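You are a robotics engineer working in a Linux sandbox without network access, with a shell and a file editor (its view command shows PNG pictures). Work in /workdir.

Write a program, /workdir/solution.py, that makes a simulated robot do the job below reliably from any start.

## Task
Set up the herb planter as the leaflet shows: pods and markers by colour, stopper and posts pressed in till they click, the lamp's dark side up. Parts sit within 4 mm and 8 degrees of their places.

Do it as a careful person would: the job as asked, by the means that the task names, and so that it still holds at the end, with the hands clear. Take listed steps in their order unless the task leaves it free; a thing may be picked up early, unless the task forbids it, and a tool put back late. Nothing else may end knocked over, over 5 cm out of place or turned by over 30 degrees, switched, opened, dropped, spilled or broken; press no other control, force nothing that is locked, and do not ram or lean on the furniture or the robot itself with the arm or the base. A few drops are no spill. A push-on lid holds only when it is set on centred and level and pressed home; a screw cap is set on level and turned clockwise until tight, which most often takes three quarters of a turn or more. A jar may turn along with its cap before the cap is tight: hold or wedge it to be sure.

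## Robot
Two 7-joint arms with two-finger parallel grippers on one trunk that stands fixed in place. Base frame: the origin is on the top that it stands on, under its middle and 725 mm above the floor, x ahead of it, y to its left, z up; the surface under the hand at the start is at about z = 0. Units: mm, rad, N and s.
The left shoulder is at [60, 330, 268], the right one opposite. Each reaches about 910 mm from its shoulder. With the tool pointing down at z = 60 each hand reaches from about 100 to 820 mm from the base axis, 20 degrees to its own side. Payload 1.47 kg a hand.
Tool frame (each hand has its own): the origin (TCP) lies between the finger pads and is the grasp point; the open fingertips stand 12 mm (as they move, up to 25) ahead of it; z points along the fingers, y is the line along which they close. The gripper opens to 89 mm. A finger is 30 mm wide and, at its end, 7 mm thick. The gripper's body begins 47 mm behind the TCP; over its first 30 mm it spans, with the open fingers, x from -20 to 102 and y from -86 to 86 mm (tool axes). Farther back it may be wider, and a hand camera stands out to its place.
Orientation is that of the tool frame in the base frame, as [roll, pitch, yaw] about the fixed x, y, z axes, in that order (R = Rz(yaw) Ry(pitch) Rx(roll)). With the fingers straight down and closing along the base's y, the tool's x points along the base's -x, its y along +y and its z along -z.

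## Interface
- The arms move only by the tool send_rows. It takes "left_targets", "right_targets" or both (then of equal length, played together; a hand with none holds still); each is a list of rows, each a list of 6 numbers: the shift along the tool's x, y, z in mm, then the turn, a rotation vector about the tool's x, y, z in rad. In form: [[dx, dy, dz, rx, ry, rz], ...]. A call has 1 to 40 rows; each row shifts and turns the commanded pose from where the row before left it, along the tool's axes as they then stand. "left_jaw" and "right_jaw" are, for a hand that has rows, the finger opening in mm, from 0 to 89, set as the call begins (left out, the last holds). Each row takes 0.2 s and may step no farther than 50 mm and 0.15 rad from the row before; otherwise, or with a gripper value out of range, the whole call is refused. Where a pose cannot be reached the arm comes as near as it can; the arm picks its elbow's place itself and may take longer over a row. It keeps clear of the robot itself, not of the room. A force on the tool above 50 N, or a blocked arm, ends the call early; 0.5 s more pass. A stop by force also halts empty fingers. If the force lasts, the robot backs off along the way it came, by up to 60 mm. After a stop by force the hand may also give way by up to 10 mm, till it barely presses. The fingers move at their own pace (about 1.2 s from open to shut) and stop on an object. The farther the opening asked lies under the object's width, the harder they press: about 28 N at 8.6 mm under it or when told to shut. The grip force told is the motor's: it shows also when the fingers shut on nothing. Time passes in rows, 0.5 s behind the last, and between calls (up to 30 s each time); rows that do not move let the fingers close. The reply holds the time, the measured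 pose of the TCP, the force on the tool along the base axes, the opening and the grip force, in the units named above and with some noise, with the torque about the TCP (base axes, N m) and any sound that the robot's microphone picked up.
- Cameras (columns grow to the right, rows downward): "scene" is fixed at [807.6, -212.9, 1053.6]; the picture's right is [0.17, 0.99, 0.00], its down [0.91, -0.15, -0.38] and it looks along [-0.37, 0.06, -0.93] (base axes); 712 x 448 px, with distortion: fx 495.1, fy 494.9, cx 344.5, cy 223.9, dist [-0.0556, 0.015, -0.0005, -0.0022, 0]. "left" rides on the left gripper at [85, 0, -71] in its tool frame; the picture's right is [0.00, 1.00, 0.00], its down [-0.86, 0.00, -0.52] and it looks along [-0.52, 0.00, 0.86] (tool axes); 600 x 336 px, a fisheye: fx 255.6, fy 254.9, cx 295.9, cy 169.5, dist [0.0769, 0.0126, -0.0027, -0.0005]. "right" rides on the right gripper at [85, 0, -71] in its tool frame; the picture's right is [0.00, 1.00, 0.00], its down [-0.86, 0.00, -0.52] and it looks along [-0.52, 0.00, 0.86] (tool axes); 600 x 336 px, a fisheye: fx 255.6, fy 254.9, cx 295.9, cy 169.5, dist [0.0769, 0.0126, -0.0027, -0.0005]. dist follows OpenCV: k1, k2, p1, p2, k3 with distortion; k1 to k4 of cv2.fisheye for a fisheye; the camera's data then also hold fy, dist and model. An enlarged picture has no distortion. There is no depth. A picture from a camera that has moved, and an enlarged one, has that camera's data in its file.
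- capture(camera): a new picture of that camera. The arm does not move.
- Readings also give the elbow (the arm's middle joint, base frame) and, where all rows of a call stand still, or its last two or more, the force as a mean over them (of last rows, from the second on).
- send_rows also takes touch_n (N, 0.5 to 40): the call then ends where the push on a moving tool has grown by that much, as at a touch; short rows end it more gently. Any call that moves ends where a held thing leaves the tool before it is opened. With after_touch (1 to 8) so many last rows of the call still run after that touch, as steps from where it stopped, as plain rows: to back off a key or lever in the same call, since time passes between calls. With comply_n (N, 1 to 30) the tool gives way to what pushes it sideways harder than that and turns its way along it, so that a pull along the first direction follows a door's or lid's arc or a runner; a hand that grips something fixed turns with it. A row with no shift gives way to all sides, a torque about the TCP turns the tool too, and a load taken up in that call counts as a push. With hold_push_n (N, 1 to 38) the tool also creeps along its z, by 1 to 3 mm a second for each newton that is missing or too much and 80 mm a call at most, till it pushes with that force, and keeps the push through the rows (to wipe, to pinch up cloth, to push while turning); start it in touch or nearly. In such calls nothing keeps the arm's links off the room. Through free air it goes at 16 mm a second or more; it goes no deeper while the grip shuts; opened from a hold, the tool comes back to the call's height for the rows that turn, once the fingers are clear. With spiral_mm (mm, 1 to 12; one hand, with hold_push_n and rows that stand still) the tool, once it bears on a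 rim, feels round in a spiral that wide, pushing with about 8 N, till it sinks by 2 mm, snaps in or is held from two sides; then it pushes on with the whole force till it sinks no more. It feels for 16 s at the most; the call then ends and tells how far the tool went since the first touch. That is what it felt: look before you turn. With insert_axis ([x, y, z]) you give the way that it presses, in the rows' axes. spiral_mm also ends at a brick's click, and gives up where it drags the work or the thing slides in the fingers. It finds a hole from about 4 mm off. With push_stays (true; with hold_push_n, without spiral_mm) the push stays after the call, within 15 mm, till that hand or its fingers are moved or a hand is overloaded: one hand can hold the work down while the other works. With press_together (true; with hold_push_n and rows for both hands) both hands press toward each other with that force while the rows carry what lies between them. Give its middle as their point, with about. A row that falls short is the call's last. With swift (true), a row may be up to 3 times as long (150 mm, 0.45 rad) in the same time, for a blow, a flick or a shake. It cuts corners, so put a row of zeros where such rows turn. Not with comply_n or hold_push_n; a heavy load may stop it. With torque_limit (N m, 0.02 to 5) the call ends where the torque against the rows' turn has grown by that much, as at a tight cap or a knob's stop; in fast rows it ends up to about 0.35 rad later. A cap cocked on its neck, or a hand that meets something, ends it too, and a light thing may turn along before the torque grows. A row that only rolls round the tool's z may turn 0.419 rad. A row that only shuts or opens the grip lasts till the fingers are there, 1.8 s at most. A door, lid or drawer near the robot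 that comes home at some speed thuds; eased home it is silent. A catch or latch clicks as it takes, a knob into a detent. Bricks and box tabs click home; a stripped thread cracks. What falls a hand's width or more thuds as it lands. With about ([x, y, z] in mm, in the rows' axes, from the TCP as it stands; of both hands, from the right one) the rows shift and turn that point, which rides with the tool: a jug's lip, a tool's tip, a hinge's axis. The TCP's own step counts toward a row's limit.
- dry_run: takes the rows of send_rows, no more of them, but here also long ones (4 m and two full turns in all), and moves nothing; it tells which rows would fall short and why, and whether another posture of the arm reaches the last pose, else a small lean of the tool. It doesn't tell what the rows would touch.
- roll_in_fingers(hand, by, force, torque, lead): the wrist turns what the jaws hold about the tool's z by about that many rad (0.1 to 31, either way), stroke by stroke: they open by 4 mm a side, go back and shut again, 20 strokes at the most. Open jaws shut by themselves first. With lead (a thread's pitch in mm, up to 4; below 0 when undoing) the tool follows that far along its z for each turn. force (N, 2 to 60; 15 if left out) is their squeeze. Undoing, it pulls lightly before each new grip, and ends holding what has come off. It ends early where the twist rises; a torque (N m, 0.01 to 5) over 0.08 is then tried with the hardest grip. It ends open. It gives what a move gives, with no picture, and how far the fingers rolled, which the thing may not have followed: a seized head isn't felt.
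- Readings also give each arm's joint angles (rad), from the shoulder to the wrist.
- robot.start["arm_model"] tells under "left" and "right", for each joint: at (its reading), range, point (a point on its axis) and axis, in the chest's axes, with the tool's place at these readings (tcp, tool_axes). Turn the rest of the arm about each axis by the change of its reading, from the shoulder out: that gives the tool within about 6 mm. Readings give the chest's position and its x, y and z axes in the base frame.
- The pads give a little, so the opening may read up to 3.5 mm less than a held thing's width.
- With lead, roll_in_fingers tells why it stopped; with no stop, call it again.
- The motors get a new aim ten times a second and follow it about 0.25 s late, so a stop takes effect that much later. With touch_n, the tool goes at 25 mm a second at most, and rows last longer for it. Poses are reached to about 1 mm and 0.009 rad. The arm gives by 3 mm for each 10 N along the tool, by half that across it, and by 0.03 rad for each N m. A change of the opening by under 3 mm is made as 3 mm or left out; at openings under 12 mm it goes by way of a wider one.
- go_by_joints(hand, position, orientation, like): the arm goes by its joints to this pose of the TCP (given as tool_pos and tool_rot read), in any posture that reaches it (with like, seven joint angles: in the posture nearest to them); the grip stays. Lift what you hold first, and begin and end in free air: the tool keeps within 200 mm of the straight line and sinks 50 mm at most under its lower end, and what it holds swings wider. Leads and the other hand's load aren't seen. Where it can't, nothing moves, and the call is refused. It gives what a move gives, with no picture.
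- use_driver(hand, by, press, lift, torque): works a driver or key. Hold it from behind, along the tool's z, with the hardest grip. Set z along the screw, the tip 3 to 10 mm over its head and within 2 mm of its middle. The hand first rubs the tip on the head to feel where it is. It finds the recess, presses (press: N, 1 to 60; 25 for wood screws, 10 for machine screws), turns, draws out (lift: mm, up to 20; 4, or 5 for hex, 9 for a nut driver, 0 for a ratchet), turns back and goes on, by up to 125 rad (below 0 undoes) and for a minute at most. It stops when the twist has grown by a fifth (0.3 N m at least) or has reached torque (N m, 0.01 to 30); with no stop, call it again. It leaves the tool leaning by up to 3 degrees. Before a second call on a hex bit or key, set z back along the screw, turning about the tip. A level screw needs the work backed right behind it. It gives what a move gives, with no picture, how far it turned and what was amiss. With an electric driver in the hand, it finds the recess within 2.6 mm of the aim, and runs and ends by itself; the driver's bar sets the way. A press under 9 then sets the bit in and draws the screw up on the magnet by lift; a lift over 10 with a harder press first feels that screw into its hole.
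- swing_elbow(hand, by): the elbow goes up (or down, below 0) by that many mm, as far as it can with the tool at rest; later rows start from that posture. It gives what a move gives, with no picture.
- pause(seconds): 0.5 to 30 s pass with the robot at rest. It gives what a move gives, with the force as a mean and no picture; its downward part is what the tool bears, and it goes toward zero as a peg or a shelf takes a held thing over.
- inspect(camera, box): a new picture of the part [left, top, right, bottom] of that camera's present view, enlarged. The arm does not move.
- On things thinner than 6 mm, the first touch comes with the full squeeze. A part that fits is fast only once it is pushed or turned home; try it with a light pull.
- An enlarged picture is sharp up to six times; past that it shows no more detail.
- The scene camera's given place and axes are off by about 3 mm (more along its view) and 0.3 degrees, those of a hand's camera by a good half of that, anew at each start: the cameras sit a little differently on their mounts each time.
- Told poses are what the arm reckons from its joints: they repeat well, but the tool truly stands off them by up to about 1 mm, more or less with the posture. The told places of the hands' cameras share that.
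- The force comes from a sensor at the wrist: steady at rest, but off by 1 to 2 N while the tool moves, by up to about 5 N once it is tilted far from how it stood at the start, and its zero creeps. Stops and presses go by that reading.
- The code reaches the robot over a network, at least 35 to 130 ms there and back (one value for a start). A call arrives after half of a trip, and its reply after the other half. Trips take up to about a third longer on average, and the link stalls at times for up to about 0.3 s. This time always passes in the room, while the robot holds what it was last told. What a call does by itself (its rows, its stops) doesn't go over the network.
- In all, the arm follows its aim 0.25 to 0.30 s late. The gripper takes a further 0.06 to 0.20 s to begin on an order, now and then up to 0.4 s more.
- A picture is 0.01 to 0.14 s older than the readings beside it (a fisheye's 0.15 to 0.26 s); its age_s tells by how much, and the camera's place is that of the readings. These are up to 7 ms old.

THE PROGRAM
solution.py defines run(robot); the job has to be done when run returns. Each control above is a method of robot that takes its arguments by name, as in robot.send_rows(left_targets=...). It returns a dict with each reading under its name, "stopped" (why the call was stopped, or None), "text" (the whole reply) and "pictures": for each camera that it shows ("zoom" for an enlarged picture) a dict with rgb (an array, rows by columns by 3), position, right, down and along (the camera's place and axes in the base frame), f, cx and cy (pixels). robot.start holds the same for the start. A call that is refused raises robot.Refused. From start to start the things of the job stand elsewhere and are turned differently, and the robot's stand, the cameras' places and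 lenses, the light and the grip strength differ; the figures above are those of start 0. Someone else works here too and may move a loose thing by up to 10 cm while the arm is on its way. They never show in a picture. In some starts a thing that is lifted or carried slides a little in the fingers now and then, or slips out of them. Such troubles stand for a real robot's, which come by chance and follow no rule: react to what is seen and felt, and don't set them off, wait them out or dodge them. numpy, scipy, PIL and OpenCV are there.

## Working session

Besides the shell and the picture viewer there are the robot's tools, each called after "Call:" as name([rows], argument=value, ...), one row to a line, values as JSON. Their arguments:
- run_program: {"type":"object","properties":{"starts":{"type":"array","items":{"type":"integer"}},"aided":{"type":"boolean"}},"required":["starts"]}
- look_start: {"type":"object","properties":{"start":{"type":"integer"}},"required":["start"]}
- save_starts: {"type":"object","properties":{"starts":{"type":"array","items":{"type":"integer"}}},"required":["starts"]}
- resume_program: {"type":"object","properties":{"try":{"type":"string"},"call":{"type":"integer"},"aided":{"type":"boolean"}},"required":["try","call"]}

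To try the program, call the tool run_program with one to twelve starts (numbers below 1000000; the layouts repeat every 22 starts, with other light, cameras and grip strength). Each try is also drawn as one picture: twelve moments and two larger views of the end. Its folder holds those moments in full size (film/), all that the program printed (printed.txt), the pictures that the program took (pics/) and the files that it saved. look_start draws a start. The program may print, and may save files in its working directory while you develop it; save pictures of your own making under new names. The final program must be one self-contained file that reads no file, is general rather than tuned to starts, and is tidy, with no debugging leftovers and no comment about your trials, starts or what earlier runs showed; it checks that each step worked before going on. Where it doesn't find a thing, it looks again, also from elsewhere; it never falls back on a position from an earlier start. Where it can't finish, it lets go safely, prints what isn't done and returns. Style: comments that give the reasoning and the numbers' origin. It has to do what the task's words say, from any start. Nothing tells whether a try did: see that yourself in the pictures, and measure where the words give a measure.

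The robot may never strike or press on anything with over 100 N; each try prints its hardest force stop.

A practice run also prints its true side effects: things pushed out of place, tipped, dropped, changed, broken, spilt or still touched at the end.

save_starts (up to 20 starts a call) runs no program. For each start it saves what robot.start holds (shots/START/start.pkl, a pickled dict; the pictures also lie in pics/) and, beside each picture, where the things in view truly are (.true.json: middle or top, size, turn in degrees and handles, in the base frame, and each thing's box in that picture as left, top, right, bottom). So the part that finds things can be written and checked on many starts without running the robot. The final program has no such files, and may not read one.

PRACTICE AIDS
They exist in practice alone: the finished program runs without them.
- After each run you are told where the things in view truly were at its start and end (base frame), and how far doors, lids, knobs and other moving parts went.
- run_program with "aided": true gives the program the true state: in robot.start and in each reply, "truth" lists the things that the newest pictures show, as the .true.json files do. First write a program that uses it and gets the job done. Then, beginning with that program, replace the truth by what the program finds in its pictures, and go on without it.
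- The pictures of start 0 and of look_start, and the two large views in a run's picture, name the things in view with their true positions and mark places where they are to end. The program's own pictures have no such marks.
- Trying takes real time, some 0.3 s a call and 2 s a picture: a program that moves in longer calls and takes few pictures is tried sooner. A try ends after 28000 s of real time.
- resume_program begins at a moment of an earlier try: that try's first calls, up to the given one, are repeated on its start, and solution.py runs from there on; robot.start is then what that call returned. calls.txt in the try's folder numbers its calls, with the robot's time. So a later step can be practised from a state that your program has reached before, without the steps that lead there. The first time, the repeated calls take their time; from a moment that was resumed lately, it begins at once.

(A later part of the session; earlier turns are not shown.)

```bash
cd /workdir && cat src/f_planner.py
```

```text
# ---------------------------------------------------------------------------------------- planning

# Each part's width between the pads, and the points (x, z) on it at which it may be held, the best one
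# first. The fingertips reach 10 mm past that point; the stopper's 22 leaves them 2 mm above the planter.
GRIPS = {BASKET: (44, [(0, 34), (0, 22), (9, 34), (-9, 34), (0, 10)]),
         DOME: (52, [(0, 24), (9, 24), (-9, 24), (0, 15)]),
         STOPPER: (30, [(0, 22), (0, 14)]), POST: (16, [(0, 100), (0, 65), (0, 45)]),
         LAMP: (36, [(0, 6), (0, 13), (35, 9), (-35, 9), (80, 13), (-80, 13), (95, 13), (-95, 13)]),
         **dict.fromkeys(PODS.values(), (36, [(0, 40), (0, 24), (9, 40), (-9, 40), (0, 10)])),
         **dict.fromkeys(MARKERS.values(), (6, [(0, 72)]))}
FLAT_MARKER_HOLDS = [(32, 0, 66), (6, 0, 40), (6, 0, 12)]  # (width, x, z): by its plate's edges, or by its stem
PAST = 10.0
WIDER_TO_GRASP, WIDER_TO_RELEASE = (18, 9), 10  # the fingers open less where room is short
WIDE = 80  # so far apart, the fingers hide little from the hand camera
GOOD_ENOUGH = 3.6  # about the cost of a hand that leans by 45 degrees at both ends of a carry, in tight room
STAND_OFF = 75.0  # from so far back the hand camera sees a part whole, clear of the fingers
OVER_ALL = 235.0  # from this height a short part can be carried over the posts
OVER_SEAT = 25.0  # a held part is looked at when it is so far above what it goes into


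class Seat:
    """Where a part is to go: a pose in the frame of the thing `on`.

    `depth` is the way from first contact to home. A part that `slides` may be let go once it is a third
    of the way in, as the fingers cannot follow it down; one that `clicks` has to be pressed.
    """

    def __init__(self, kind, on, T, depth=0.0, slides=False, clicks=False):
        self.kind, self.on, self.local, self.depth, self.slides, self.clicks = kind, on, T, depth, slides, clicks
        self.part, self.awaits_click = None, clicks

    @property
    def pose(self):
        return self.on.pose @ self.local


def leaflet_steps(planter, herbs):
    """The seats in the leaflet's order. The planter's holes are 32 mm deep, the filler's 8 mm."""
    def seats(kinds, places, z, depth, **how):
        return [Seat(kind, planter, pose([*at, z]), depth, **how) for kind, at in zip(kinds, places)]

    return (seats([BASKET] * 3, WELLS, 28, 32, slides=True)
            + seats([PODS[herb] for herb in herbs], WELLS, 32, 40, slides=True)  # on the basket's floor
            + seats([DOME] * 3, WELLS, PLANTER_TOP, 20)
            + seats([MARKERS[herb] for herb in herbs], MARKER_HOLES, 28, 32)
            + seats([STOPPER], [FILLER], 52, 8, clicks=True)
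            + seats([POST] * 2, POST_HOLES, 28, 32, clicks=True)
            + seats([LAMP], [np.mean(POST_HOLES, 0)], 148, 14))  # on the posts' shoulders


# A pose for one arm's tool, what it costs, and whatever else goes with it.
Choice = namedtuple("Choice", "cost arm tool detail")
NO_CHOICE = Choice(np.inf, None, None, None)
Grip = namedtuple("Grip", "tool width")  # the tool's pose in the part's frame, and the width between the pads
Move = namedtuple("Move", "part seat grip opening")


def backed(T, distance):
    return shifted(T, -distance * T[:3, 2])


def lean_cost(lean):
    return 1.2 * lean ** 2 + 0.3 * lean


def like_turns(kind):
    """The turns about its z that leave a part as it was; a marker has its name on both sides."""
    return around(24 if kind.is_round else 2)


def grips(part):
    """Yields the ways to hold a part, each with its cost and the angle between the hand's axis and the part's."""
    kind, lying = part.kind, abs(part.pose[2, 2]) < 0.5
    flat = lying and kind in MARKERS.values()
    holds = FLAT_MARKER_HOLDS if flat else [(GRIPS[kind][0], x, z) for x, z in GRIPS[kind][1]]
    leans = sorted(np.arange(-11, 13) * np.pi / 12, key=lambda lean: abs(abs(lean) - part.tilt / 2))
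    floor = (kind.points @ part.pose[2, :3]).min() + 1.2
    for (rank, (width, x, z)), lean in itertools.product(enumerate(holds), leans):
        tool = backed(pose([x, 0, z], DOWN @ turn(lean * Y)), fingertip(width) - PAST)
        if part.tilt > 1:  # the hold moves up till the fingertips' corners clear what the part rests on
            up = turn(-np.sign(lean) * part.tilt * Y) @ Z
            corners = apply(tool, [[side, 0, fingertip(width)] for side in (-16, 16)])
            tool = shifted(tool, max(0.0, floor - (corners @ up).min()) * up)
        yield Grip(spin(flat * np.pi / 2) @ tool, width), 0.4 * min(rank, 1) + 0.05 * rank, abs(lean)
    if lying and kind.size[2] <= 80:  # by its ends it cannot be stood up, but it can be taken out of a gap
        width = round(kind.size[2])
        tool = backed(pose(kind.middle, turn(np.pi / 2 * X)), fingertip(width) - min(5, kind.size[1] / 2 - 1.2))
        for a in around(2):
            yield Grip(tool @ spin(a), width), 0.6, np.pi / 2


def cheapest(choices, extra_cost, bound=np.inf):
    """The best choice under `bound`. `extra_cost` is slow, so it is asked only where it can matter."""
    best = NO_CHOICE
    for choice in sorted(choices, key=lambda choice: choice.cost):
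        if choice.cost >= min(bound, best.cost - 0.03):
            break
        cost = choice.cost + extra_cost(choice)
        if cost < min(bound, best.cost):
            best = choice._replace(cost=cost)
    return best


class Planner:
    """Chooses grasps, viewpoints and paths that are in reach and clear of everything known."""

    def __init__(self, world, arms):
        self.world, self.arms = world, arms
        self.failed = []  # choices that did not work out
        self.used_rests = []  # poses in which parts were put down; a second time would help no more than the first
        self.unseen = box((-1500, 1500), (-1500, 1500), (0, 150))  # till all parts are found: a post's height

    @contextmanager
    def trying(self, choice):
        """A choice that ends in trouble is remembered, so that another one is tried next time."""
        self.failed.append(choice)
        yield
        self.failed.pop()

    def ground(self):
        return TABLE + self.world.board.solids

    def obstacles(self, arm, *without):
        other = next(other for other in self.arms if other is not arm)
        return self.world.solids(arm.load, *without) + self.unseen + arm.column + other.resting_solids

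    def choice(self, arm, T, cost=0.0, detail=None):
        """Costs a tool pose: best is an upright hand, the wrist's roll near its middle, the arm half bent."""
        wrist = T[:3, 3] - WRIST * T[:3, 2] - arm.shoulder
        if T[2, 2] > -0.1 or norm(wrist) > 770:
            return NO_CHOICE
        lean = np.arccos(min(1.0, -T[2, 2]))
        roll = wrap(heading(wrist) - heading(T[:2, 0] + [-T[1, 1], T[0, 1]]))
        stretch = max(0.0, norm(wrist) - 540, 300 - norm(wrist[:2])) / 100
        repeats = sum(old.arm is arm and apart(old.tool, T) < 25 and np.abs(old.tool - T)[:3, :3].max() < 0.3
                      for old in self.failed)
        return Choice(cost + lean_cost(lean) + 0.01 * roll ** 4 + 0.2 * stretch ** 2 + 2 * repeats,
                      arm, T, detail)

    def strain(self, arm, poses, opening, obstacles):
        """The added cost of tight room at these poses; infinite if the hand would touch or cannot get there."""
        room, points = 15.0, gripper(opening)[1]
        leeway = 2.0 * (points[:, 2:] > 0) * Z  # only the fingertips may come close to what is beneath them
        if any(self.ground().clearance(apply(T, points) + leeway, 5) < 2.3 for T in poses[:2]):
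            return np.inf
        for T in poses:
            room = obstacles.clearance(apply(T, points) + leeway, room)
            if room < 2.5:
                return np.inf
        top = shifted(poses[-1], max(0.0, OVER_ALL - poses[-1][2, 3]) * Z)
        for T in (*poses[:3], top):
            joints = arm.posture(T)
            if joints is None or not self.links_clear(arm, joints, obstacles + self.ground(), 14):
                return np.inf
        return 1.5 * (1 - room / 15) ** 2

    def links_clear(self, arm, joints, solids, margin):
        links = arm.links(joints)
        elbow, wrist = links[4:5], links[11:14]
        # No camera watches the room behind the robot: the elbow may enter it only a little, the wrist not at all.
        if joints[1] < -0.65 + 0.008 * margin and not self.world.on_table(elbow, margin - 30).all():
            return False
        if not self.world.on_table(wrist[wrist[:, 0] < arm.shoulder[0] + 60 + margin], 100 + margin).all():
            return False
        solids = solids.only(norm(solids.poses[:, :2, 3] - arm.shoulder[:2], axis=1) > 1)  # not its own column
        return solids.clearance(links, 70) > 48 + margin

    def route(self, arm, goal, opening):
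        """The lowest way up, across and down to `goal`. Across, it keeps 20 mm from all things; else 1 mm will do."""
        points = gripper(round(max(opening, arm.opening)))[1]
        if arm.load:
            points = np.vstack([points, apply(arm.load_pose, arm.load.kind.points)])
        solids = self.obstacles(arm) + self.ground()

        def free_part(steps, margin, link_margin):
            for count, (A, B) in enumerate(zip(steps, steps[1:]), 1):
                swept = np.vstack([apply(T, points) for T in between(A.tool, B.tool, 20)])
                if solids.clearance(swept, 21) < margin or not self.links_clear(arm, B.joints, solids, link_margin):
                    return steps[:count]
            return steps

        def free_shaft(T, joints, link_margin):
            """Rising out of a holder, a part is at first within that holder's solid."""
            room = solids.clearance(apply(T, points))
            return free_part(arm.shaft(T, joints), min(1.0, room - 1) if room > -2 else -40, link_margin)

        up = free_shaft(arm.aim, arm.joints, 0 if self.links_clear(arm, arm.joints, solids, 0) else -40)
        down = free_shaft(goal, arm.posture(goal), 0)
        for floor in sorted(step.tool[2, 3] for step in up + down)[1:] if down else ():
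            rise, descent = ([step for step in shaft if step.tool[2, 3] <= floor] or shaft[:1] for shaft in (up, down))
            across = arm.across(rise[-1], descent[-1])
            if len(free_part(rise[-1:] + across, 20, 5)) > len(across):
                return rise, across, descent[::-1]
        return None

    def viewpoint(self, arms, thing, preference=lambda sight: 0.0, rolls=(0.0,)):
        """A pose from which a hand camera sees the thing; `preference` costs the direction from it to the camera."""
        choices, points = [], apply(thing.pose, thing.kind.points)
        others = self.world.solids(thing)
        for arm, distance, lean, yaw in itertools.product(arms, (125, 170, 230), (-0.45, 0, 0.3, 0.6, 0.9), around(12)):
            outward = unit((thing.middle - arm.shoulder) * [1, 1, 0])
            T = backed(pose(thing.middle, turn(lean * np.cross(outward, Z)) @ turn(yaw * Z) @ DOWN), distance)
            eye = apply(T, arm.camera[:3, 3])
            cost = distance / 300 + 0.3 * (arm.aim is arm.rest) + preference(unit(eye - thing.middle))
            choices.append(self.choice(arm, T, cost, eye))

        def extra_cost(choice):
            poses = [backed(choice.tool, -20) @ spin(roll) for roll in rolls]
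            middle = choice.arm.posture(choice.tool)
            if middle is None or abs(middle[6]) + max(rolls) > 2.8:
                return np.inf
            return (3 * others.hide(points, choice.detail).mean()
                    + self.strain(choice.arm, poses, WIDE, self.obstacles(choice.arm)))

        return cheapest(choices, extra_cost)

    def way_out(self, part):
        """The sideways shift, if any, after which the part can rise freely (it may stand partly under the lamp)."""
        points = apply(part.pose, part.kind.points)
        others = self.world.solids(part).near(part.middle, 200)
        least = np.minimum(others.distances(points).min(1) - 1.5, 2.0)
        for shift in [0 * X, *radial(around(12), 10), *radial(around(12), 20), *radial(around(12), 40)]:
            steps = [shift / 2, shift] + [shift + z * Z for z in (8, 16, 28, 42, 60)]
            if (others.distances(np.vstack([points + step for step in steps])).min(1) > least).all():
                return shift
        return 0 * X

    def pick(self, arm, part, grip, shift, obstacles, bound):
        """The best turn of a grip about the part's axis; its detail is how far to open the fingers."""
        level = heading(part.pose[2, :2]) if part.kind.is_round else 0.0  # at this turn the fingers close level
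        choices = [self.choice(arm, part.pose @ spin(level + a) @ grip.tool) for a in like_turns(part.kind)]
        choices = [choice._replace(cost=choice.cost + 0.5 * i, detail=grip.width + wider)
                   for choice in choices for i, wider in enumerate(WIDER_TO_GRASP)]

        def extra_cost(choice):
            advance = fingertip(grip.width) - fingertip(choice.detail)
            poses = [backed(choice.tool, d) for d in (-advance, STAND_OFF, 45, 20)]
            poses += [shifted(choice.tool, shift + z * Z) for z in (0, 40, 100)]
            return self.strain(arm, poses, choice.detail, obstacles)

        return cheapest(choices, extra_cost, bound)

    def place(self, arm, grip, seat, obstacles, bound=np.inf):
        """The best tool pose for letting go at the seat; its detail is the part's pose there, in the seat's frame."""
        kind = seat.kind
        opening = grip.width + WIDER_TO_RELEASE
        early = max(0.0, seat.depth + 2.5 - apply(grip.tool, gripper(grip.width)[1])[:, 2].min()) * seat.slides
        if early > 0.67 * seat.depth:
            return NO_CHOICE
        slides = (-POST_SLIDES / 2, -POST_SLIDES) * (kind is POST and seat.clicks)
        ends = [pose(early * Z, turn(a * Z)) for a in like_turns(kind)]
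        choices = [self.choice(arm, seat.pose @ end @ grip.tool, early / 50, end) for end in ends]

        def extra_cost(choice):
            over = shifted(choice.tool, (seat.depth - early + OVER_SEAT) * Z)
            poses = [choice.tool, over, backed(choice.tool, STAND_OFF), backed(choice.tool, 25),
                     *[shifted(choice.tool, z * Z) for z in (*slides, 25)], shifted(over, 25 * Z)]
            return self.strain(arm, poses, opening, obstacles) / 2

        return cheapest(choices, extra_cost, bound)

    def press(self, seat):
        """The best tool pose at which the shut fingertips bear on the top of the part in the seat."""
        aside = 8.0 * (seat.kind is BASKET)  # so that they meet its rim
        top = apply(seat.pose, [0, 0, seat.kind.size[2]])
        poses = [pose(top, turn(yaw * Z) @ DOWN) @ pose([aside, 0, -fingertip(0)]) for yaw in around(24)]
        choices = [self.choice(arm, T, 0.3 * (arm.aim is arm.rest)) for arm in self.arms for T in poses]
        return cheapest(choices, lambda choice: self.strain(choice.arm, [choice.tool], 0,
                                                            self.obstacles(choice.arm, seat.part)))

    def shove(self, part):
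        """A place behind the part for the shut fingers; its detail is a push that takes the part into the open."""
        others, points, choices = self.world.solids(part), apply(part.pose, part.kind.points) - part.middle, []
        for a, way in itertools.product(around(16), (50, 100, 170)):
            R = turn((heading(self.world.planter.pose[:, 0]) + a) * Z)  # so that two run along the planter
            track = part.middle + np.outer(np.linspace(0, way, 12), R[:, 0])
            if others.clearance(track, 30) < part.kind.size.min() / 2 - 3 or not self.world.on_table(track, 100)[-1]:
                continue
            cost = (80 - others.clearance(track[-1] + np.outer([20, 50, 80], Z), 80)) / 15 + way / 200
            behind = (points @ R[:, 0]).min() - 22  # half a finger's width, and some room
            for arm, aside, yaw in itertools.product(self.arms, (0, -9, 9), around(4)):
                T = pose(part.middle + R @ [behind, aside, fingertip(0) - 1], R @ turn(yaw * Z) @ DOWN)
                choices.append(self.choice(arm, T, cost + abs(aside) / 30, way * R[:, 0]))

        def extra_cost(choice):
            poses = [shifted(choice.tool, share * choice.detail + z * Z)
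                     for z in (0, 50) for share in (0, 1, 0.2, 0.4, 0.6, 0.8)]
            return self.strain(choice.arm, poses, 0, self.obstacles(choice.arm, part)) / 2

        return cheapest(choices, extra_cost)

    def transfer(self, part, seats, bound=12.0):
        """The best grasp of the part with which it can be put on one of the seats."""
        kind, best, shift = part.kind, NO_CHOICE, self.way_out(part)
        holder = kind.holder.moved(part.pose) if part.shape is not kind else Solids()
        obstacles = {arm: self.obstacles(arm, part) + holder for arm in self.arms}
        for (grip, cost, lean), arm in itertools.product(grips(part), self.arms):
            cost += 0.35 * (arm.aim is arm.rest)
            at_pick, at_seat = (lean_cost(abs(lean - angle(T[:3, 2], Z))) for T in (part.pose, seats[0].pose))
            if (cost + at_pick + at_seat >= bound
                    or kind.solids.clearance(apply(grip.tool, gripper(grip.width + 10)[1])) < 4):
                continue
            pick = self.pick(arm, part, grip, shift, obstacles[arm], bound - cost - at_seat)
            for seat in seats if pick.arm else ():
                total = cost + pick.cost + self.place(arm, grip, seat, obstacles[arm], bound - cost - pick.cost).cost
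                if total < bound:
                    best, bound = pick._replace(cost=total, detail=Move(part, seat, grip, pick.detail)), total - 0.03
        return best

    def free_spots(self, part):
        """Some roomy places on the board or the table, away from their edges; those near the planter first."""
        world = self.world
        spots = apply(world.board.pose, list(itertools.product(range(-560, 561, 20), range(-140, 241, 20), [0])))
        margin = world.board.margin(spots)
        spots[:, 2] = BOARD_TOP * (margin > 0)
        spots = spots[(np.abs(margin + 10) > part.kind.size.max() / 2 + 25) & world.on_table(spots, 75)]
        others = sum((arm.column for arm in self.arms), world.solids(part))
        room = others.distances(spots + 35 * Z).min(0) - part.kind.size.max() / 2
        worth = np.minimum(room, 70) - 0.1 * norm(spots - world.planter.middle, axis=1)
        chosen = []
        for i in np.argsort(-worth):
            if room[i] > 18 and all(norm(spots[i] - spot) > 90 for spot in chosen):
                chosen.append(spots[i])
        return chosen[:8]

    def rests(self, part, R):
        """Seats on the free spots for the part turned by R."""
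        low = (part.kind.points @ R[2]).min()
        board = self.world.board
        poses = [pose(spot - R @ part.kind.middle * [1, 1, 0] - low * Z, R) for spot in self.free_spots(part)]
        return [Seat(part.kind, board, inverse(board.pose) @ T) for T in poses
                if not any(np.allclose(T, used, atol=0.1) for used in self.used_rests)]

    def stands(self, part):
        """Seats other than on the planter where the part can be left upright."""
        if part.kind.is_squat:
            return self.rests(part, np.eye(3))
        return [seat for seat in self.world.empty_holders if np.array_equal(seat.kind.size, part.kind.size)
                and all(apart(other.pose, seat.pose) > 8 for other in self.world.parts)]

    def next_move(self, parts, seat):
        """A grasp that takes one of the parts to the seat, or to a place from which it can be taken there."""
        direct = NO_CHOICE
        for part in sorted(parts, key=lambda part: part.tilt):
            direct = min(direct, self.transfer(part, [seat], min(direct.cost, 8)), key=lambda choice: choice.cost)
        for part in parts if direct.cost > GOOD_ENOUGH and seat.kind is not LAMP else ():
            standing = self.stands(part)
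            lying = [self.rests(part, turn(a * Z) @ turn(np.pi / 2 * X))[:4] for a in around(6 if part.tilt > 1 else 0)]
            for rests, then in ((standing, [seat]), (list(itertools.chain(*zip(*lying))), [seat, *standing])):
                first = self.transfer(part, rests, min(direct.cost - 1, 8)) if rests else NO_CHOICE
                if first.arm and part.tilt > 2.2:  # from upside down, lying anyhow is a step ahead
                    return first
                for rest in [first.detail.seat] + rests if first.arm else ():
                    here, part.pose = part.pose, rest.pose
                    onward = self.transfer(part, then, min(direct.cost - 1, GOOD_ENOUGH))  # it has to be worth it
                    part.pose = here
                    move = self.transfer(part, [rest], first.cost + 1) if onward.arm else NO_CHOICE
                    if move.arm:
                        return move
        return direct
```

```bash
cd /workdir && cat src/g_job.py
```

```text
# ---------------------------------------------------------------------------------------- the job

ATTEMPTS = 9  # at each step


class Job:
    def __init__(self, robot):
        self.robot = robot
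        self.arms = [Arm(robot, side) for side in ("left", "right")]
        self.scene_error = np.eye(4)
        self.world = self.planner = None
        self.steps = []
        self.origin = None  # the seat from which the part in the hand was taken
        self.misses = 0  # how often that part has not gone in

    # ---- pictures

    def scene_view(self, frame):
        picture = self.robot.inspect(camera="scene", box=[int(v) for v in frame])["pictures"]["zoom"]
        return View(picture, self.scene_error, sum((arm.solids(arm.joints, arm.tool) for arm in self.arms), Solids()))

    def whole_scene(self):
        height, width = np.shape(self.robot.start["pictures"]["scene"]["rgb"])[:2]
        return self.scene_view([0, 0, width - 1, height - 1])

    def scene_tiles(self):
        """Overlapping views, each about 600 mm wide, of the table within the arms' reach."""
        plain = View(self.robot.start["pictures"]["scene"], np.eye(4), Solids())
        places = self.world.work_area()
        pixels = plain.pixels(places[plain.border(places) > 0])
        whole = np.array(plain.image.shape[1::-1]) - 1
        size = whole * min(1.0, 600 / plain.pixel_size(self.world.planter.middle) / whole[0])
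        overlap = 0.17 * size[0]
        last = np.clip(pixels.max(0) - size, 0, whole - size)
        first = np.minimum(pixels.min(0), last)
        counts = np.ceil((last - first) / (size - overlap)).astype(int) + 1
        corners = np.array(list(itertools.product(*map(np.linspace, first, last, counts))))
        return [self.scene_view([*corner, *(corner + size)]) for corner in corners
                if (np.abs(pixels - corner - size / 2) < (size - overlap) / 2).all(1).any()]

    def hand_view(self, arm, points, settled=False):
        """An enlarged picture of the points from the arm's camera."""
        if not settled:  # the picture is up to 0.26 s older than the pose told with it
            arm.read(self.robot.pause(seconds=0.6))
        lens = self.robot.start["pictures"][arm.side]
        local = apply(inverse(arm.tool @ arm.camera), points)
        off_axis = np.arctan2(norm(local[:, :2], axis=1), local[:, 2])[:, None]
        pixels = lens["f"] * off_axis * (1 + lens["dist"][0] * off_axis ** 2) * unit(local[:, :2])
        # Beyond 200 pixels from the middle the fisheye's picture is stretched too much when it is flattened.
        pixels = np.clip(pixels, -200, 200) + [lens["cx"], lens["cy"]]
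        pixels = np.clip(pixels, 12, np.array(np.shape(lens["rgb"])[1::-1]) - 13)
        frame = [int(v) for v in (*(pixels.min(0) - 12), *(pixels.max(0) + 12))]
        picture = self.robot.inspect(camera=arm.side, box=frame)["pictures"]["zoom"]
        return View(picture, arm.mount_error, gripper(round(arm.opening))[0].moved(arm.tool))

    def close_up(self, arm, thing, margin, settled=False):
        points = apply(thing.pose, thing.shape.points[::5])
        return self.hand_view(arm, np.vstack([points + shift for shift in radial(around(6), margin)]), settled)

    # ---- moving about

    def go(self, arm, goal, opening=None):
        """Takes the hand to `goal` on a free path, after the other arm has gone to its rest."""
        for other in self.arms:
            if other is not arm and goal is not arm.rest:
                self.park(other)
        route = self.planner.route(arm, goal, opening or 0)
        if route is None:
            log('noroute', arm.side, arm.joints, arm.aim[:3, 3], goal[:3, 3], goal[:3, 2], arm.posture(goal)); pickle.dump((arm.side, arm.aim, goal, opening), open(f'noroute{SPY.n}.pkl', 'wb')); log('nr', views=[self.whole_scene()])  #DEV
            raise Trouble(f"no free path for the {arm.side} hand")
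        arm.travel(*route, opening)

    def park(self, arm):
        if arm.aim is not arm.rest:
            self.go(arm, arm.rest)

    def view_from_near(self, thing, margin, preference=lambda sight: 0.0):
        """Takes a free hand to where it sees the thing well, and returns its view; None if there is no such place."""
        choice = self.planner.viewpoint([arm for arm in self.arms if not arm.load], thing, preference)
        if not choice.arm:
            return None
        with self.planner.trying(choice):
            self.go(choice.arm, choice.tool, WIDE)
        return self.close_up(choice.arm, thing, margin)

    def views_from_two_sides(self, part):
        """One picture cannot tell a part's height; two can, if they are taken some 45 degrees apart.

        Of a part that lies, each of them should also show an end.
        """
        views, axis = [], part.pose[:3, 2]

        def preference(sight):
            alike = sum(max(0.0, 0.8 - angle(sight, view.eye - part.middle)) for view in views)
            return 3 * alike + 3 * max(0.0, 0.45 - abs(sight @ axis))

        for _ in range(2):
            views += filter(None, [self.view_from_near(part, 25, preference)])
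        return views

    def slanting_views(self, part):
        """Two views of a part on the planter, at right angles to each other: any lean shows in one of them."""
        views = []

        def preference(sight):
            alike = sum(abs(np.cos(heading(sight) - heading(view.eye - part.middle))) for view in views)
            return 3 * max(0.0, 0.75 - angle(sight, Z)) + 1.5 * alike ** 2

        for _ in range(2):
            view = self.view_from_near(part, 25, preference)
            if view is None:
                raise Trouble(f"no view of the {part.kind.name}")
            views.append(view)
        arm = next(arm for arm in self.arms if arm.aim is not arm.rest)
        self.measure_planter(arm)
        return views

    # ---- finding things

    def survey(self):
        """Finds everything, reads the leaflet, and learns how the cameras truly sit."""
        for arm in self.arms:  # nothing is known yet, so the hands first rise above whatever may stand there
            arm.move(shifted(arm.aim, max(0.0, arm.rest[2, 3] - arm.aim[2, 3]) * Z), step=48)
            here, rest = Step(arm.aim, arm.joints), Step(arm.rest, arm.posture(arm.rest))
            arm.travel([here], arm.across(here, rest), [rest])
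        world = find_world(self.whole_scene())
        if world is None:
            raise Trouble("the planter is not to be seen")
        self.world, self.planner = world, Planner(world, self.arms)
        for arm in self.arms:
            self.calibrate_hand(arm)
            self.park(arm)
        whole, *tiles = scene = [self.whole_scene(), *self.scene_tiles()]
        self.scene_error, _ = calibrate(scene, world.planter.pose, Solids(), [3, 3, 5] + [0.005] * 3,
                                        [0.3] * 3 + [0.001] * 3)
        for thing in (world.board, world.leaflet):
            thing.pose = Fit(thing.shape, thing.pose, scene, world.planter.solids, STANDING, reach=14).pose
        world.search(tiles)
        log('survey', report(self), self.scene_error[:3, 3], views=scene)  #DEV
        self.sweep(whole.eye)
        herbs = read_leaflet(world.leaflet, whole)
        if herbs is None:
            panel = Thing(PATCH, world.leaflet.pose @ pose([105, 48, 0]))
            herbs = read_leaflet(world.leaflet, self.view_from_near(panel, 0) or whole)
        log('leaflet', herbs)  #DEV
        if herbs is None:
            raise Trouble("the leaflet cannot be read")
        self.planner.unseen = Solids()
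        self.steps = leaflet_steps(world.planter, herbs)

    def calibrate_hand(self, arm):
        """Seen with the wrist at three rolls, the planter stays in one place only if the camera's place is right."""
        world, rolls, views = self.world, (-1.4, 0.0, 1.4), []
        choice = self.planner.viewpoint([arm], world.planter, rolls=rolls)
        if choice.arm:
            for roll in rolls:
                self.go(arm, choice.tool @ spin(roll), WIDE)
                views.append(self.close_up(arm, world.planter, 10))
            rough = Fit(PLANTER, world.planter.pose, views, Solids(), STANDING, reach=14).pose
            mount_error, T = calibrate(views, rough, world.solids(world.planter), [1.7] * 3 + [0.003] * 3, STANDING)
            shares = [Fit(PLANTER, T, [view], Solids(), UNMOVED).share for view in views]
            log('calib', arm.side, mount_error[:3, 3], np.array(shares), vs_truth(Thing(PLANTER, T)))  #DEV
            if min(shares) < 0.35:
                raise Trouble("the planter is not where it was seen")
            arm.mount_error, world.planter.pose = mount_error, T

    def look_again(self):
        """After trouble: finds out what the hands still hold and where everything is now."""
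        for arm in self.arms:
            if arm.load and not self.still_holds(arm):
                self.note_loss(arm)
        for arm in self.arms:
            self.park(arm)
        whole, tiles = self.whole_scene(), self.scene_tiles()
        self.world.update(whole, tiles, [arm.load for arm in self.arms])
        log('again', report(self), views=[whole, *tiles])  #DEV
        self.sweep(whole.eye)

    def note_loss(self, arm):
        """A part that has left the fingers may be anywhere; if it was over its seat, it may well have fallen in."""
        world, part, arm.load = self.world, arm.load, None
        world.dropped.add(part.kind)
        world.forget(part)
        arm.move(backed(arm.aim, 30), GRIPS[part.kind][0] + WIDER_TO_RELEASE)
        seat = next(seat for seat in self.steps if not seat.part)
        if norm((part.middle - seat.pose[:3, 3])[:2]) > 25:
            return
        fallen = Thing(part.kind, seat.pose)
        world.parts.append(fallen)
        views = self.slanting_views(fallen)
        found = self.find_in(seat, fallen, views)
        log('fallen', found, vs_truth(found), views=views)  #DEV
        if found.share > 0.66:  # the edges round an empty seat can account for half of a part's
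            fallen.seat, seat.part = seat, fallen
            return
        world.parts.remove(fallen)
        if part.kind.is_squat:
            found = find_perched(part.kind, fallen.middle + 25 * Z, views, world.solids())
            log('perched', found, vs_truth(found), views=views)  #DEV
            world.parts += [found] * (found.share > LIKELY and world.plausible(found))

    def sweep(self, scene_eye):
        """Seeks missing parts with the hand cameras: first where they were last and where the scene camera is blind."""
        world = self.world
        places = world.work_area()
        places = places[world.solids().distances(places).min(0) > 5]
        urge = np.exp(np.minimum(world.board.margin(places), 0) / 100)  # how likely a part is to be at each place
        urge *= 1 + 10 * world.solids().hide(places, scene_eye)
        for part in world.vanished[-1:]:
            urge += 30 * np.exp(-norm((places - part.middle)[:, :2], axis=1) / 80)
        neighbours = norm(places[:, None] - places, axis=2) < 80
        for _ in range(14):
            if not any(map(world.missing, KIT)):
                break
            best = np.argmax(neighbours @ urge)
            urge[neighbours[best]] *= 0.3
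            view = self.view_from_near(Thing(PATCH, pose(places[best] * [1, 1, 0])), 40)
            if view:
                world.search([view])
                log('sweep', places[best], report(self), views=[view])  #DEV
                urge[(view.border(places) > 40) & ~(world.solids() + view.robot_solids).hide(places, view.eye)] *= 0.2

    def measure(self, part, views):
        """Updates a loose part's pose from hand views of where it was last seen."""
        world, kind, others = self.world, part.kind, self.world.solids(part)
        steps = np.arange(-30, 31, kind.grain)
        pixels = views[0].pixels(apply(part.pose, kind.spot) + np.array(list(itertools.product(steps, steps, [0]))))
        found = world.anyhow(kind, views, pixels, others)
        if len(views) > 1 and kind in world.dropped:  # it may have come to rest on anything
            anywhere = best_fit(kind, [(0, part.pose), (0, found.pose)], views, others, FREE)
            found = anywhere if anywhere.merit > found.merit + 0.1 * found.samples else found
        log('measure', kind.name, found, 'moved', found.middle - part.middle, vs_truth(found), views=views)  #DEV
        if found.share < DOUBTFUL:
            world.forget(part)
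            raise Trouble(f"the {kind.name} is no longer where it was")
        turned = found.pose[:3, 0] @ part.pose[:3, 0] < 0  # its outline is the same from both sides
        part.shape, part.pose = found.shape, found.pose @ spin(turned * np.pi)

    def measure_planter(self, arm):
        """The planter is light, and each part that goes in may shift it a little."""
        planter = self.world.planter
        views = [self.close_up(arm, planter, 5, settled=True)]
        found = Fit(PLANTER, planter.pose, views, self.world.solids(planter), UNMOVED)
        log('planter', found, found.middle - planter.middle, vs_truth(found), views=views)  #DEV
        if found.samples >= 20:
            if found.share < LIKELY:
                raise Trouble("the planter is no longer where it was")
            self.world.move_planter(found.pose)

    # ---- taking a part

    def fetch(self, seat):
        """Picks up a part for the seat. Returns the arm that has it and the seat to take it to."""
        world, studied = self.world, {}
        parts = [part for part in world.parts if part.kind is seat.kind and not part.seat]
        parts = [part for part in parts if norm((part.middle - seat.pose[:3, 3])[:2]) < 45] or parts  # in the way
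        if not parts:
            raise Trouble(f"no {seat.kind.name} is to be found")

        def needs_study(part):
            return part not in studied and (part.tilt > 0.02 or part.kind in world.dropped)

        part = min(parts, key=lambda part: part.tilt)
        for _ in range(7):
            if needs_study(part):
                studied[part] = self.views_from_two_sides(part)
                if studied[part]:
                    self.measure(part, studied[part])
            choice = self.planner.next_move(parts, seat)
            if not choice.arm:
                if part.shape is part.kind:
                    self.shove(part)
                raise Trouble(f"the {seat.kind.name} cannot be taken from where it was found")
            arm, (part, target, grip, opening) = choice.arm, choice.detail
            log('plan', arm.side, choice.cost, choice.tool[:3, 3], choice.tool[:3, 2], opening, 'direct' if target is seat else 'STAGE')  #DEV
            if needs_study(part):
                continue
            with self.planner.trying(choice):
                self.go(arm, backed(choice.tool, STAND_OFF), opening)
                planned = Thing(part.shape, part.pose)
                self.measure(part, [self.close_up(arm, part, 25), *studied.get(part, [])])
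                change = rotvec(part.pose[:3, :3] @ planned.pose[:3, :3].T)
                if part.kind.is_round:
                    change = swing(planned.pose[:3, 2], part.pose[:3, 2])
                if norm(part.middle - planned.middle) < 5 and norm(change) < 0.12:  # else the grasp is planned anew
                    self.grasp(arm, part, grip, pose(part.middle, turn(change)) @ shifted(choice.tool, -planned.middle))
                    return arm, target
        raise Trouble(f"the {seat.kind.name} does not stay in its place")

    def shove(self, part):
        """Pushes a part out of a gap with the shut fingers. It may turn or roll, so it has to be sought anew."""
        choice = self.planner.shove(part)
        log('shove', choice.cost, choice.detail)  #DEV
        if choice.arm:
            arm = choice.arm
            self.planner.failed.append(choice)  # should it be needed again, it has not worked
            self.go(arm, shifted(choice.tool, STAND_OFF * Z), 0)
            arm.set_fingers(0)
            if not arm.move(choice.tool, touch_n=5)["stopped"]:
                arm.move(shifted(choice.tool, choice.detail), touch_n=5)
                part.pose = shifted(part.pose, arm.tool[:3, 3] - choice.tool[:3, 3])
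                self.world.forget(part)
                arm.move(shifted(arm.aim, -6 * unit(choice.detail)))
            arm.move(shifted(arm.aim, STAND_OFF * Z), step=20)

    def grasp(self, arm, part, grip, tool):
        world, kind, width = self.world, part.kind, grip.width

        def give_up(reason):
            arm.move(backed(tool, STAND_OFF), step=20)
            raise Trouble(reason)

        arm.move(backed(tool, 45))
        if arm.move(tool, touch_n=7)["stopped"]:
            give_up(f"the fingers met something beside the {kind.name}")
        arm.settle(tool, [10 * Z])
        view = self.close_up(arm, part, 10)
        last_look = Fit(part.shape, part.pose, [view], world.solids(part), UNMOVED)
        log('last', last_look, last_look.middle - part.middle, views=[view])  #DEV
        if last_look.share < 0.25 and last_look.samples >= 24:
            give_up(f"the {kind.name} is not between the fingers")
        arm.set_fingers(max(0, width - 12))  # 8.6 mm under its width give the full squeeze
        log('grip', arm.opening, arm.squeeze, arm.force)  #DEV
        if not -4.5 < arm.opening - width < 2:
            arm.set_fingers(width + WIDER_TO_RELEASE)
            give_up(f"the fingers did not close on the {kind.name}")
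        shift = self.planner.way_out(part)
        in_holder = part.shape is not kind
        depth = RING_TOP if in_holder and kind is not LAMP else 0.0
        self.origin = Seat(kind, world.board, inverse(world.board.pose) @ part.pose, depth)
        if in_holder:
            world.empty_holders.append(self.origin)
        # The pads centre the part and turn it square to themselves, which undoes some of the hand's error.
        error = inverse(arm.tool) @ tool
        error = pose(error[:3, 3] * [1, 0, 1], turn(rotvec(error[:3, :3]) * Y))
        arm.load, arm.load_pose, part.shape, self.misses = part, error @ inverse(grip.tool), kind, 0
        if shift.any():
            arm.move(shifted(tool, shift + 0.7 * Z), step=6)
        if arm.move(shifted(tool, shift + 35 * Z), step=12)["stopped"]:
            raise Trouble(f"the {kind.name} did not come up")

    def still_holds(self, arm):
        arm.read(self.robot.pause(seconds=0.6))
        return arm.squeeze > 8 and arm.opening > 1.5

    def measure_load(self, arm):
        """Updates the pose of the part in the fingers, and tells whether it has slid."""
        part, kind = arm.load, arm.load.kind
        if not self.still_holds(arm):
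            raise Trouble(f"the {kind.name} has slipped out")
        view = self.close_up(arm, part, 20, settled=True)
        found = find_in_fingers(kind, part.pose, backed(arm.tool, -12), view, was_pushed=self.misses > 0)
        change = norm(apply(found.pose, kind.points) - apply(part.pose, kind.points), axis=1).max()
        log('load', found, 'change', change, 'was', vs_truth(part), 'now', vs_truth(found), views=[view])  #DEV
        part.pose, arm.load_pose = found.pose, inverse(arm.tool) @ found.pose
        return change > 4

    # ---- putting it in

    def carry(self, arm, wanted):
        """Brings the part over the wanted seat or, if it does not go in as it is held, over a free spot.

        Returns that seat and the part's pose in it at which to let go.
        """
        part, planner = arm.load, self.planner
        for _ in range(3):
            grip = Grip(inverse(arm.load_pose), round(arm.opening))
            for seat in [wanted] * (self.misses < 2) + planner.stands(part) + [self.origin]:
                choice = planner.place(arm, grip, seat, planner.obstacles(arm))
                if choice.arm:
                    break
            else:
                raise Trouble(f"no way to put the {part.kind.name} down")
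            with planner.trying(choice):
                self.go(arm, shifted(choice.tool, (seat.depth + OVER_SEAT - choice.detail[2, 3]) * Z))
            if not self.measure_load(arm):
                break
        return seat, choice.detail

    def insert(self, arm, seat, end):
        """Lowers the part into the seat by feel, till it has the pose `end` there, and lets go."""
        part, clicks, width = arm.load, arm.clicks, round(arm.opening)

        def tool_at(height):
            return shifted(seat.pose @ end @ inverse(arm.load_pose), (height - end[2, 3]) * Z)

        def height():
            return part.pose[2, 3] - seat.pose[2, 3]

        def line_up(height):
            arm.move(tool_at(height), step=10)
            arm.settle(tool_at(height), apply(arm.load_pose, np.outer([-0.45, 0.45], part.kind.size * X)))

        def lower():
            """Down to where a sliding part is let go, else till it bears, even if it has risen in the fingers."""
            way = (end[2, 3] or -18) - height()
            return arm.move(shifted(arm.aim, way * Z), step=3, touch_n=7 if seat.depth else 3)["stopped"]

        def caught():
            """A part that bears when it is over half way in is home, and has only slid in the fingers."""
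            return height() > max(0.45 * seat.depth or 8, end[2, 3] + 2.5)

        on_planter = seat.on is self.world.planter
        if on_planter:
            self.measure_planter(arm)
        line_up(seat.depth + 5)
        bears = lower()
        log('down', end[2, 3], height(), bears is not None, arm.force, vs_truth(part))  #DEV
        if caught():  # it may only have grazed a rim
            bears = lower()
            log('again down', height(), bears is not None, arm.force)  #DEV
        for _ in range(1 + (part.kind is DOME)):  # a dome can catch twice, on the pod and on the basket
            if seat.depth and caught() and self.still_holds(arm):
                arm.feel_for_hole()
                log('spiral', height(), arm.force, (inverse(seat.pose) @ part.pose)[:3, 3])  #DEV
                if part.kind is DOME and not caught():  # let go off centre, it tips into the well
                    line_up(4)
                bears = lower()
        try:
            if self.still_holds(arm):
                if on_planter:
                    self.measure_planter(arm)
                if not (bears or end[2, 3]) or caught() and height() > seat.depth - 11:
                    raise Trouble(f"the {part.kind.name} does not go in")
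                if seat.clicks and arm.clicks == clicks:
                    arm.press_till_click()
                    log('press', height(), arm.force, vs_truth(part))  #DEV
        except Trouble:
            self.misses += 1
            arm.move(tool_at(seat.depth + OVER_SEAT), step=10)
            raise
        seat.awaits_click = seat.clicks and arm.clicks == clicks
        arm.load, part.pose = None, seat.pose
        if on_planter:
            part.seat, seat.part = seat, part
        else:
            self.planner.used_rests.append(seat.pose)
        arm.set_fingers(width + WIDER_TO_RELEASE)
        arm.move(backed(arm.aim, STAND_OFF), step=20)

    def press(self, seat):
        """Presses on the part in the seat with shut fingers: till it clicks, or just lightly to free a jam.

        Tells whether its top was found as low as it should be.
        """
        choice = self.planner.press(seat)
        if not choice.arm:
            raise Trouble(f"no way to press the {seat.kind.name}")
        arm, clicks = choice.arm, choice.arm.clicks
        with self.planner.trying(choice):
            self.go(arm, shifted(choice.tool, (seat.depth + 10) * Z), 0)
            arm.set_fingers(0)
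            arm.move(shifted(choice.tool, -3 * Z), step=3, touch_n=6)
            low_enough = apart(arm.tool, choice.tool) < 4
            if seat.awaits_click and low_enough and arm.clicks == clicks:
                arm.press_till_click()
            log('fingerpress', arm.tool[2, 3] - choice.tool[2, 3], arm.force)  #DEV
            arm.move(shifted(choice.tool, STAND_OFF * Z), step=20)
        seat.awaits_click &= arm.clicks == clicks
        return low_enough

    def find_in(self, seat, part, views):
        under = [other for other in self.world.parts if part.kind is DOME and norm(other.middle - part.middle) < 35]
        return find_in_seat(part.kind, seat.pose, views, self.world.solids(part, *under))

    def sits_right(self, seat, views):
        """Whether the views show the part home, with a margin to the 4 mm and 8 degrees that are allowed."""
        part = seat.part
        found = self.find_in(seat, part, views)
        off = inverse(seat.pose) @ found.pose
        turned = angle(off[:3, 2], Z) if part.kind.is_round else norm(rotvec(off[:3, :3]))
        log('check', found, off[:3, 3], turned, vs_truth(Thing(part.kind, seat.pose)), views=views)  #DEV
        right = found.share > DOUBTFUL and norm(off[:3, 3]) < 3.2 and turned < 0.1
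        part.pose = seat.pose if right else found.pose
        return right

    def fill(self, seat):
        """Does one step of the leaflet, and checks it."""
        log('=====', seat.kind.name)  #DEV
        for _ in range(4):  # the part may have to be put down and taken anew on the way
            if not seat.part:
                holding = [(arm, seat) for arm in self.arms if arm.load]
                arm, target = holding[0] if holding else self.fetch(seat)
                self.insert(arm, *self.carry(arm, target))
                one_look_tells = seat.part and not seat.awaits_click and seat.kind is not DOME  # a dome is too faint
                if one_look_tells and self.sits_right(seat, [self.close_up(arm, seat.part, 15)]):
                    return
        part = seat.part
        if not part:
            raise Trouble(f"the {seat.kind.name} cannot be held so that it goes in")
        right = self.sits_right(seat, self.slanting_views(part))
        if seat.awaits_click or part.pose[2, 3] > seat.pose[2, 3] + 2:
            low_enough = self.press(seat)
            right = self.sits_right(seat, self.slanting_views(part)) and low_enough
        if seat.clicks and not seat.awaits_click:  # what has clicked is home, and a pull would lift the planter
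            part.pose = seat.pose
        elif not right:  # it is taken up again like any loose part
            part.seat = seat.part = None
            self.world.dropped.add(part.kind)
            raise Trouble(f"the {part.kind.name} does not sit right")
        elif seat.awaits_click:
            raise Trouble(f"the {part.kind.name} has not clicked")

    def withdraw(self):
        """Puts back what a hand still holds, and takes the hands away."""
        for arm in self.arms:
            if arm.load and self.still_holds(arm):
                self.insert(arm, *self.carry(arm, self.origin))
            self.park(arm)

    def insist(self, step, *arguments):
        """Runs a step, after trouble again with a new look round; tells whether it came to its end."""
        for attempt in range(ATTEMPTS):
            try:
                if attempt and self.steps:
                    self.look_again()
                step(*arguments)
                return True
            except (Trouble, self.robot.Refused, ValueError) as trouble:  # the last: a view with nothing to fit
                print(f"Setback: {trouble}.")
                if isinstance(trouble, ValueError): import traceback; log('CRASH', traceback.format_exc())  #DEV
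                log('TROUBLE', trouble)  #DEV
        return False


def run(robot):
    job = Job(robot)
    if not job.insist(job.survey):
        print("Not done: all steps, as the things could not be made out.")
        return
    left = list(itertools.dropwhile(lambda seat: job.insist(job.fill, seat), job.steps))
    job.insist(job.withdraw)
    print(f"Not done: {', '.join(seat.kind.name for seat in left)}." if left else "The planter is set up.")
```

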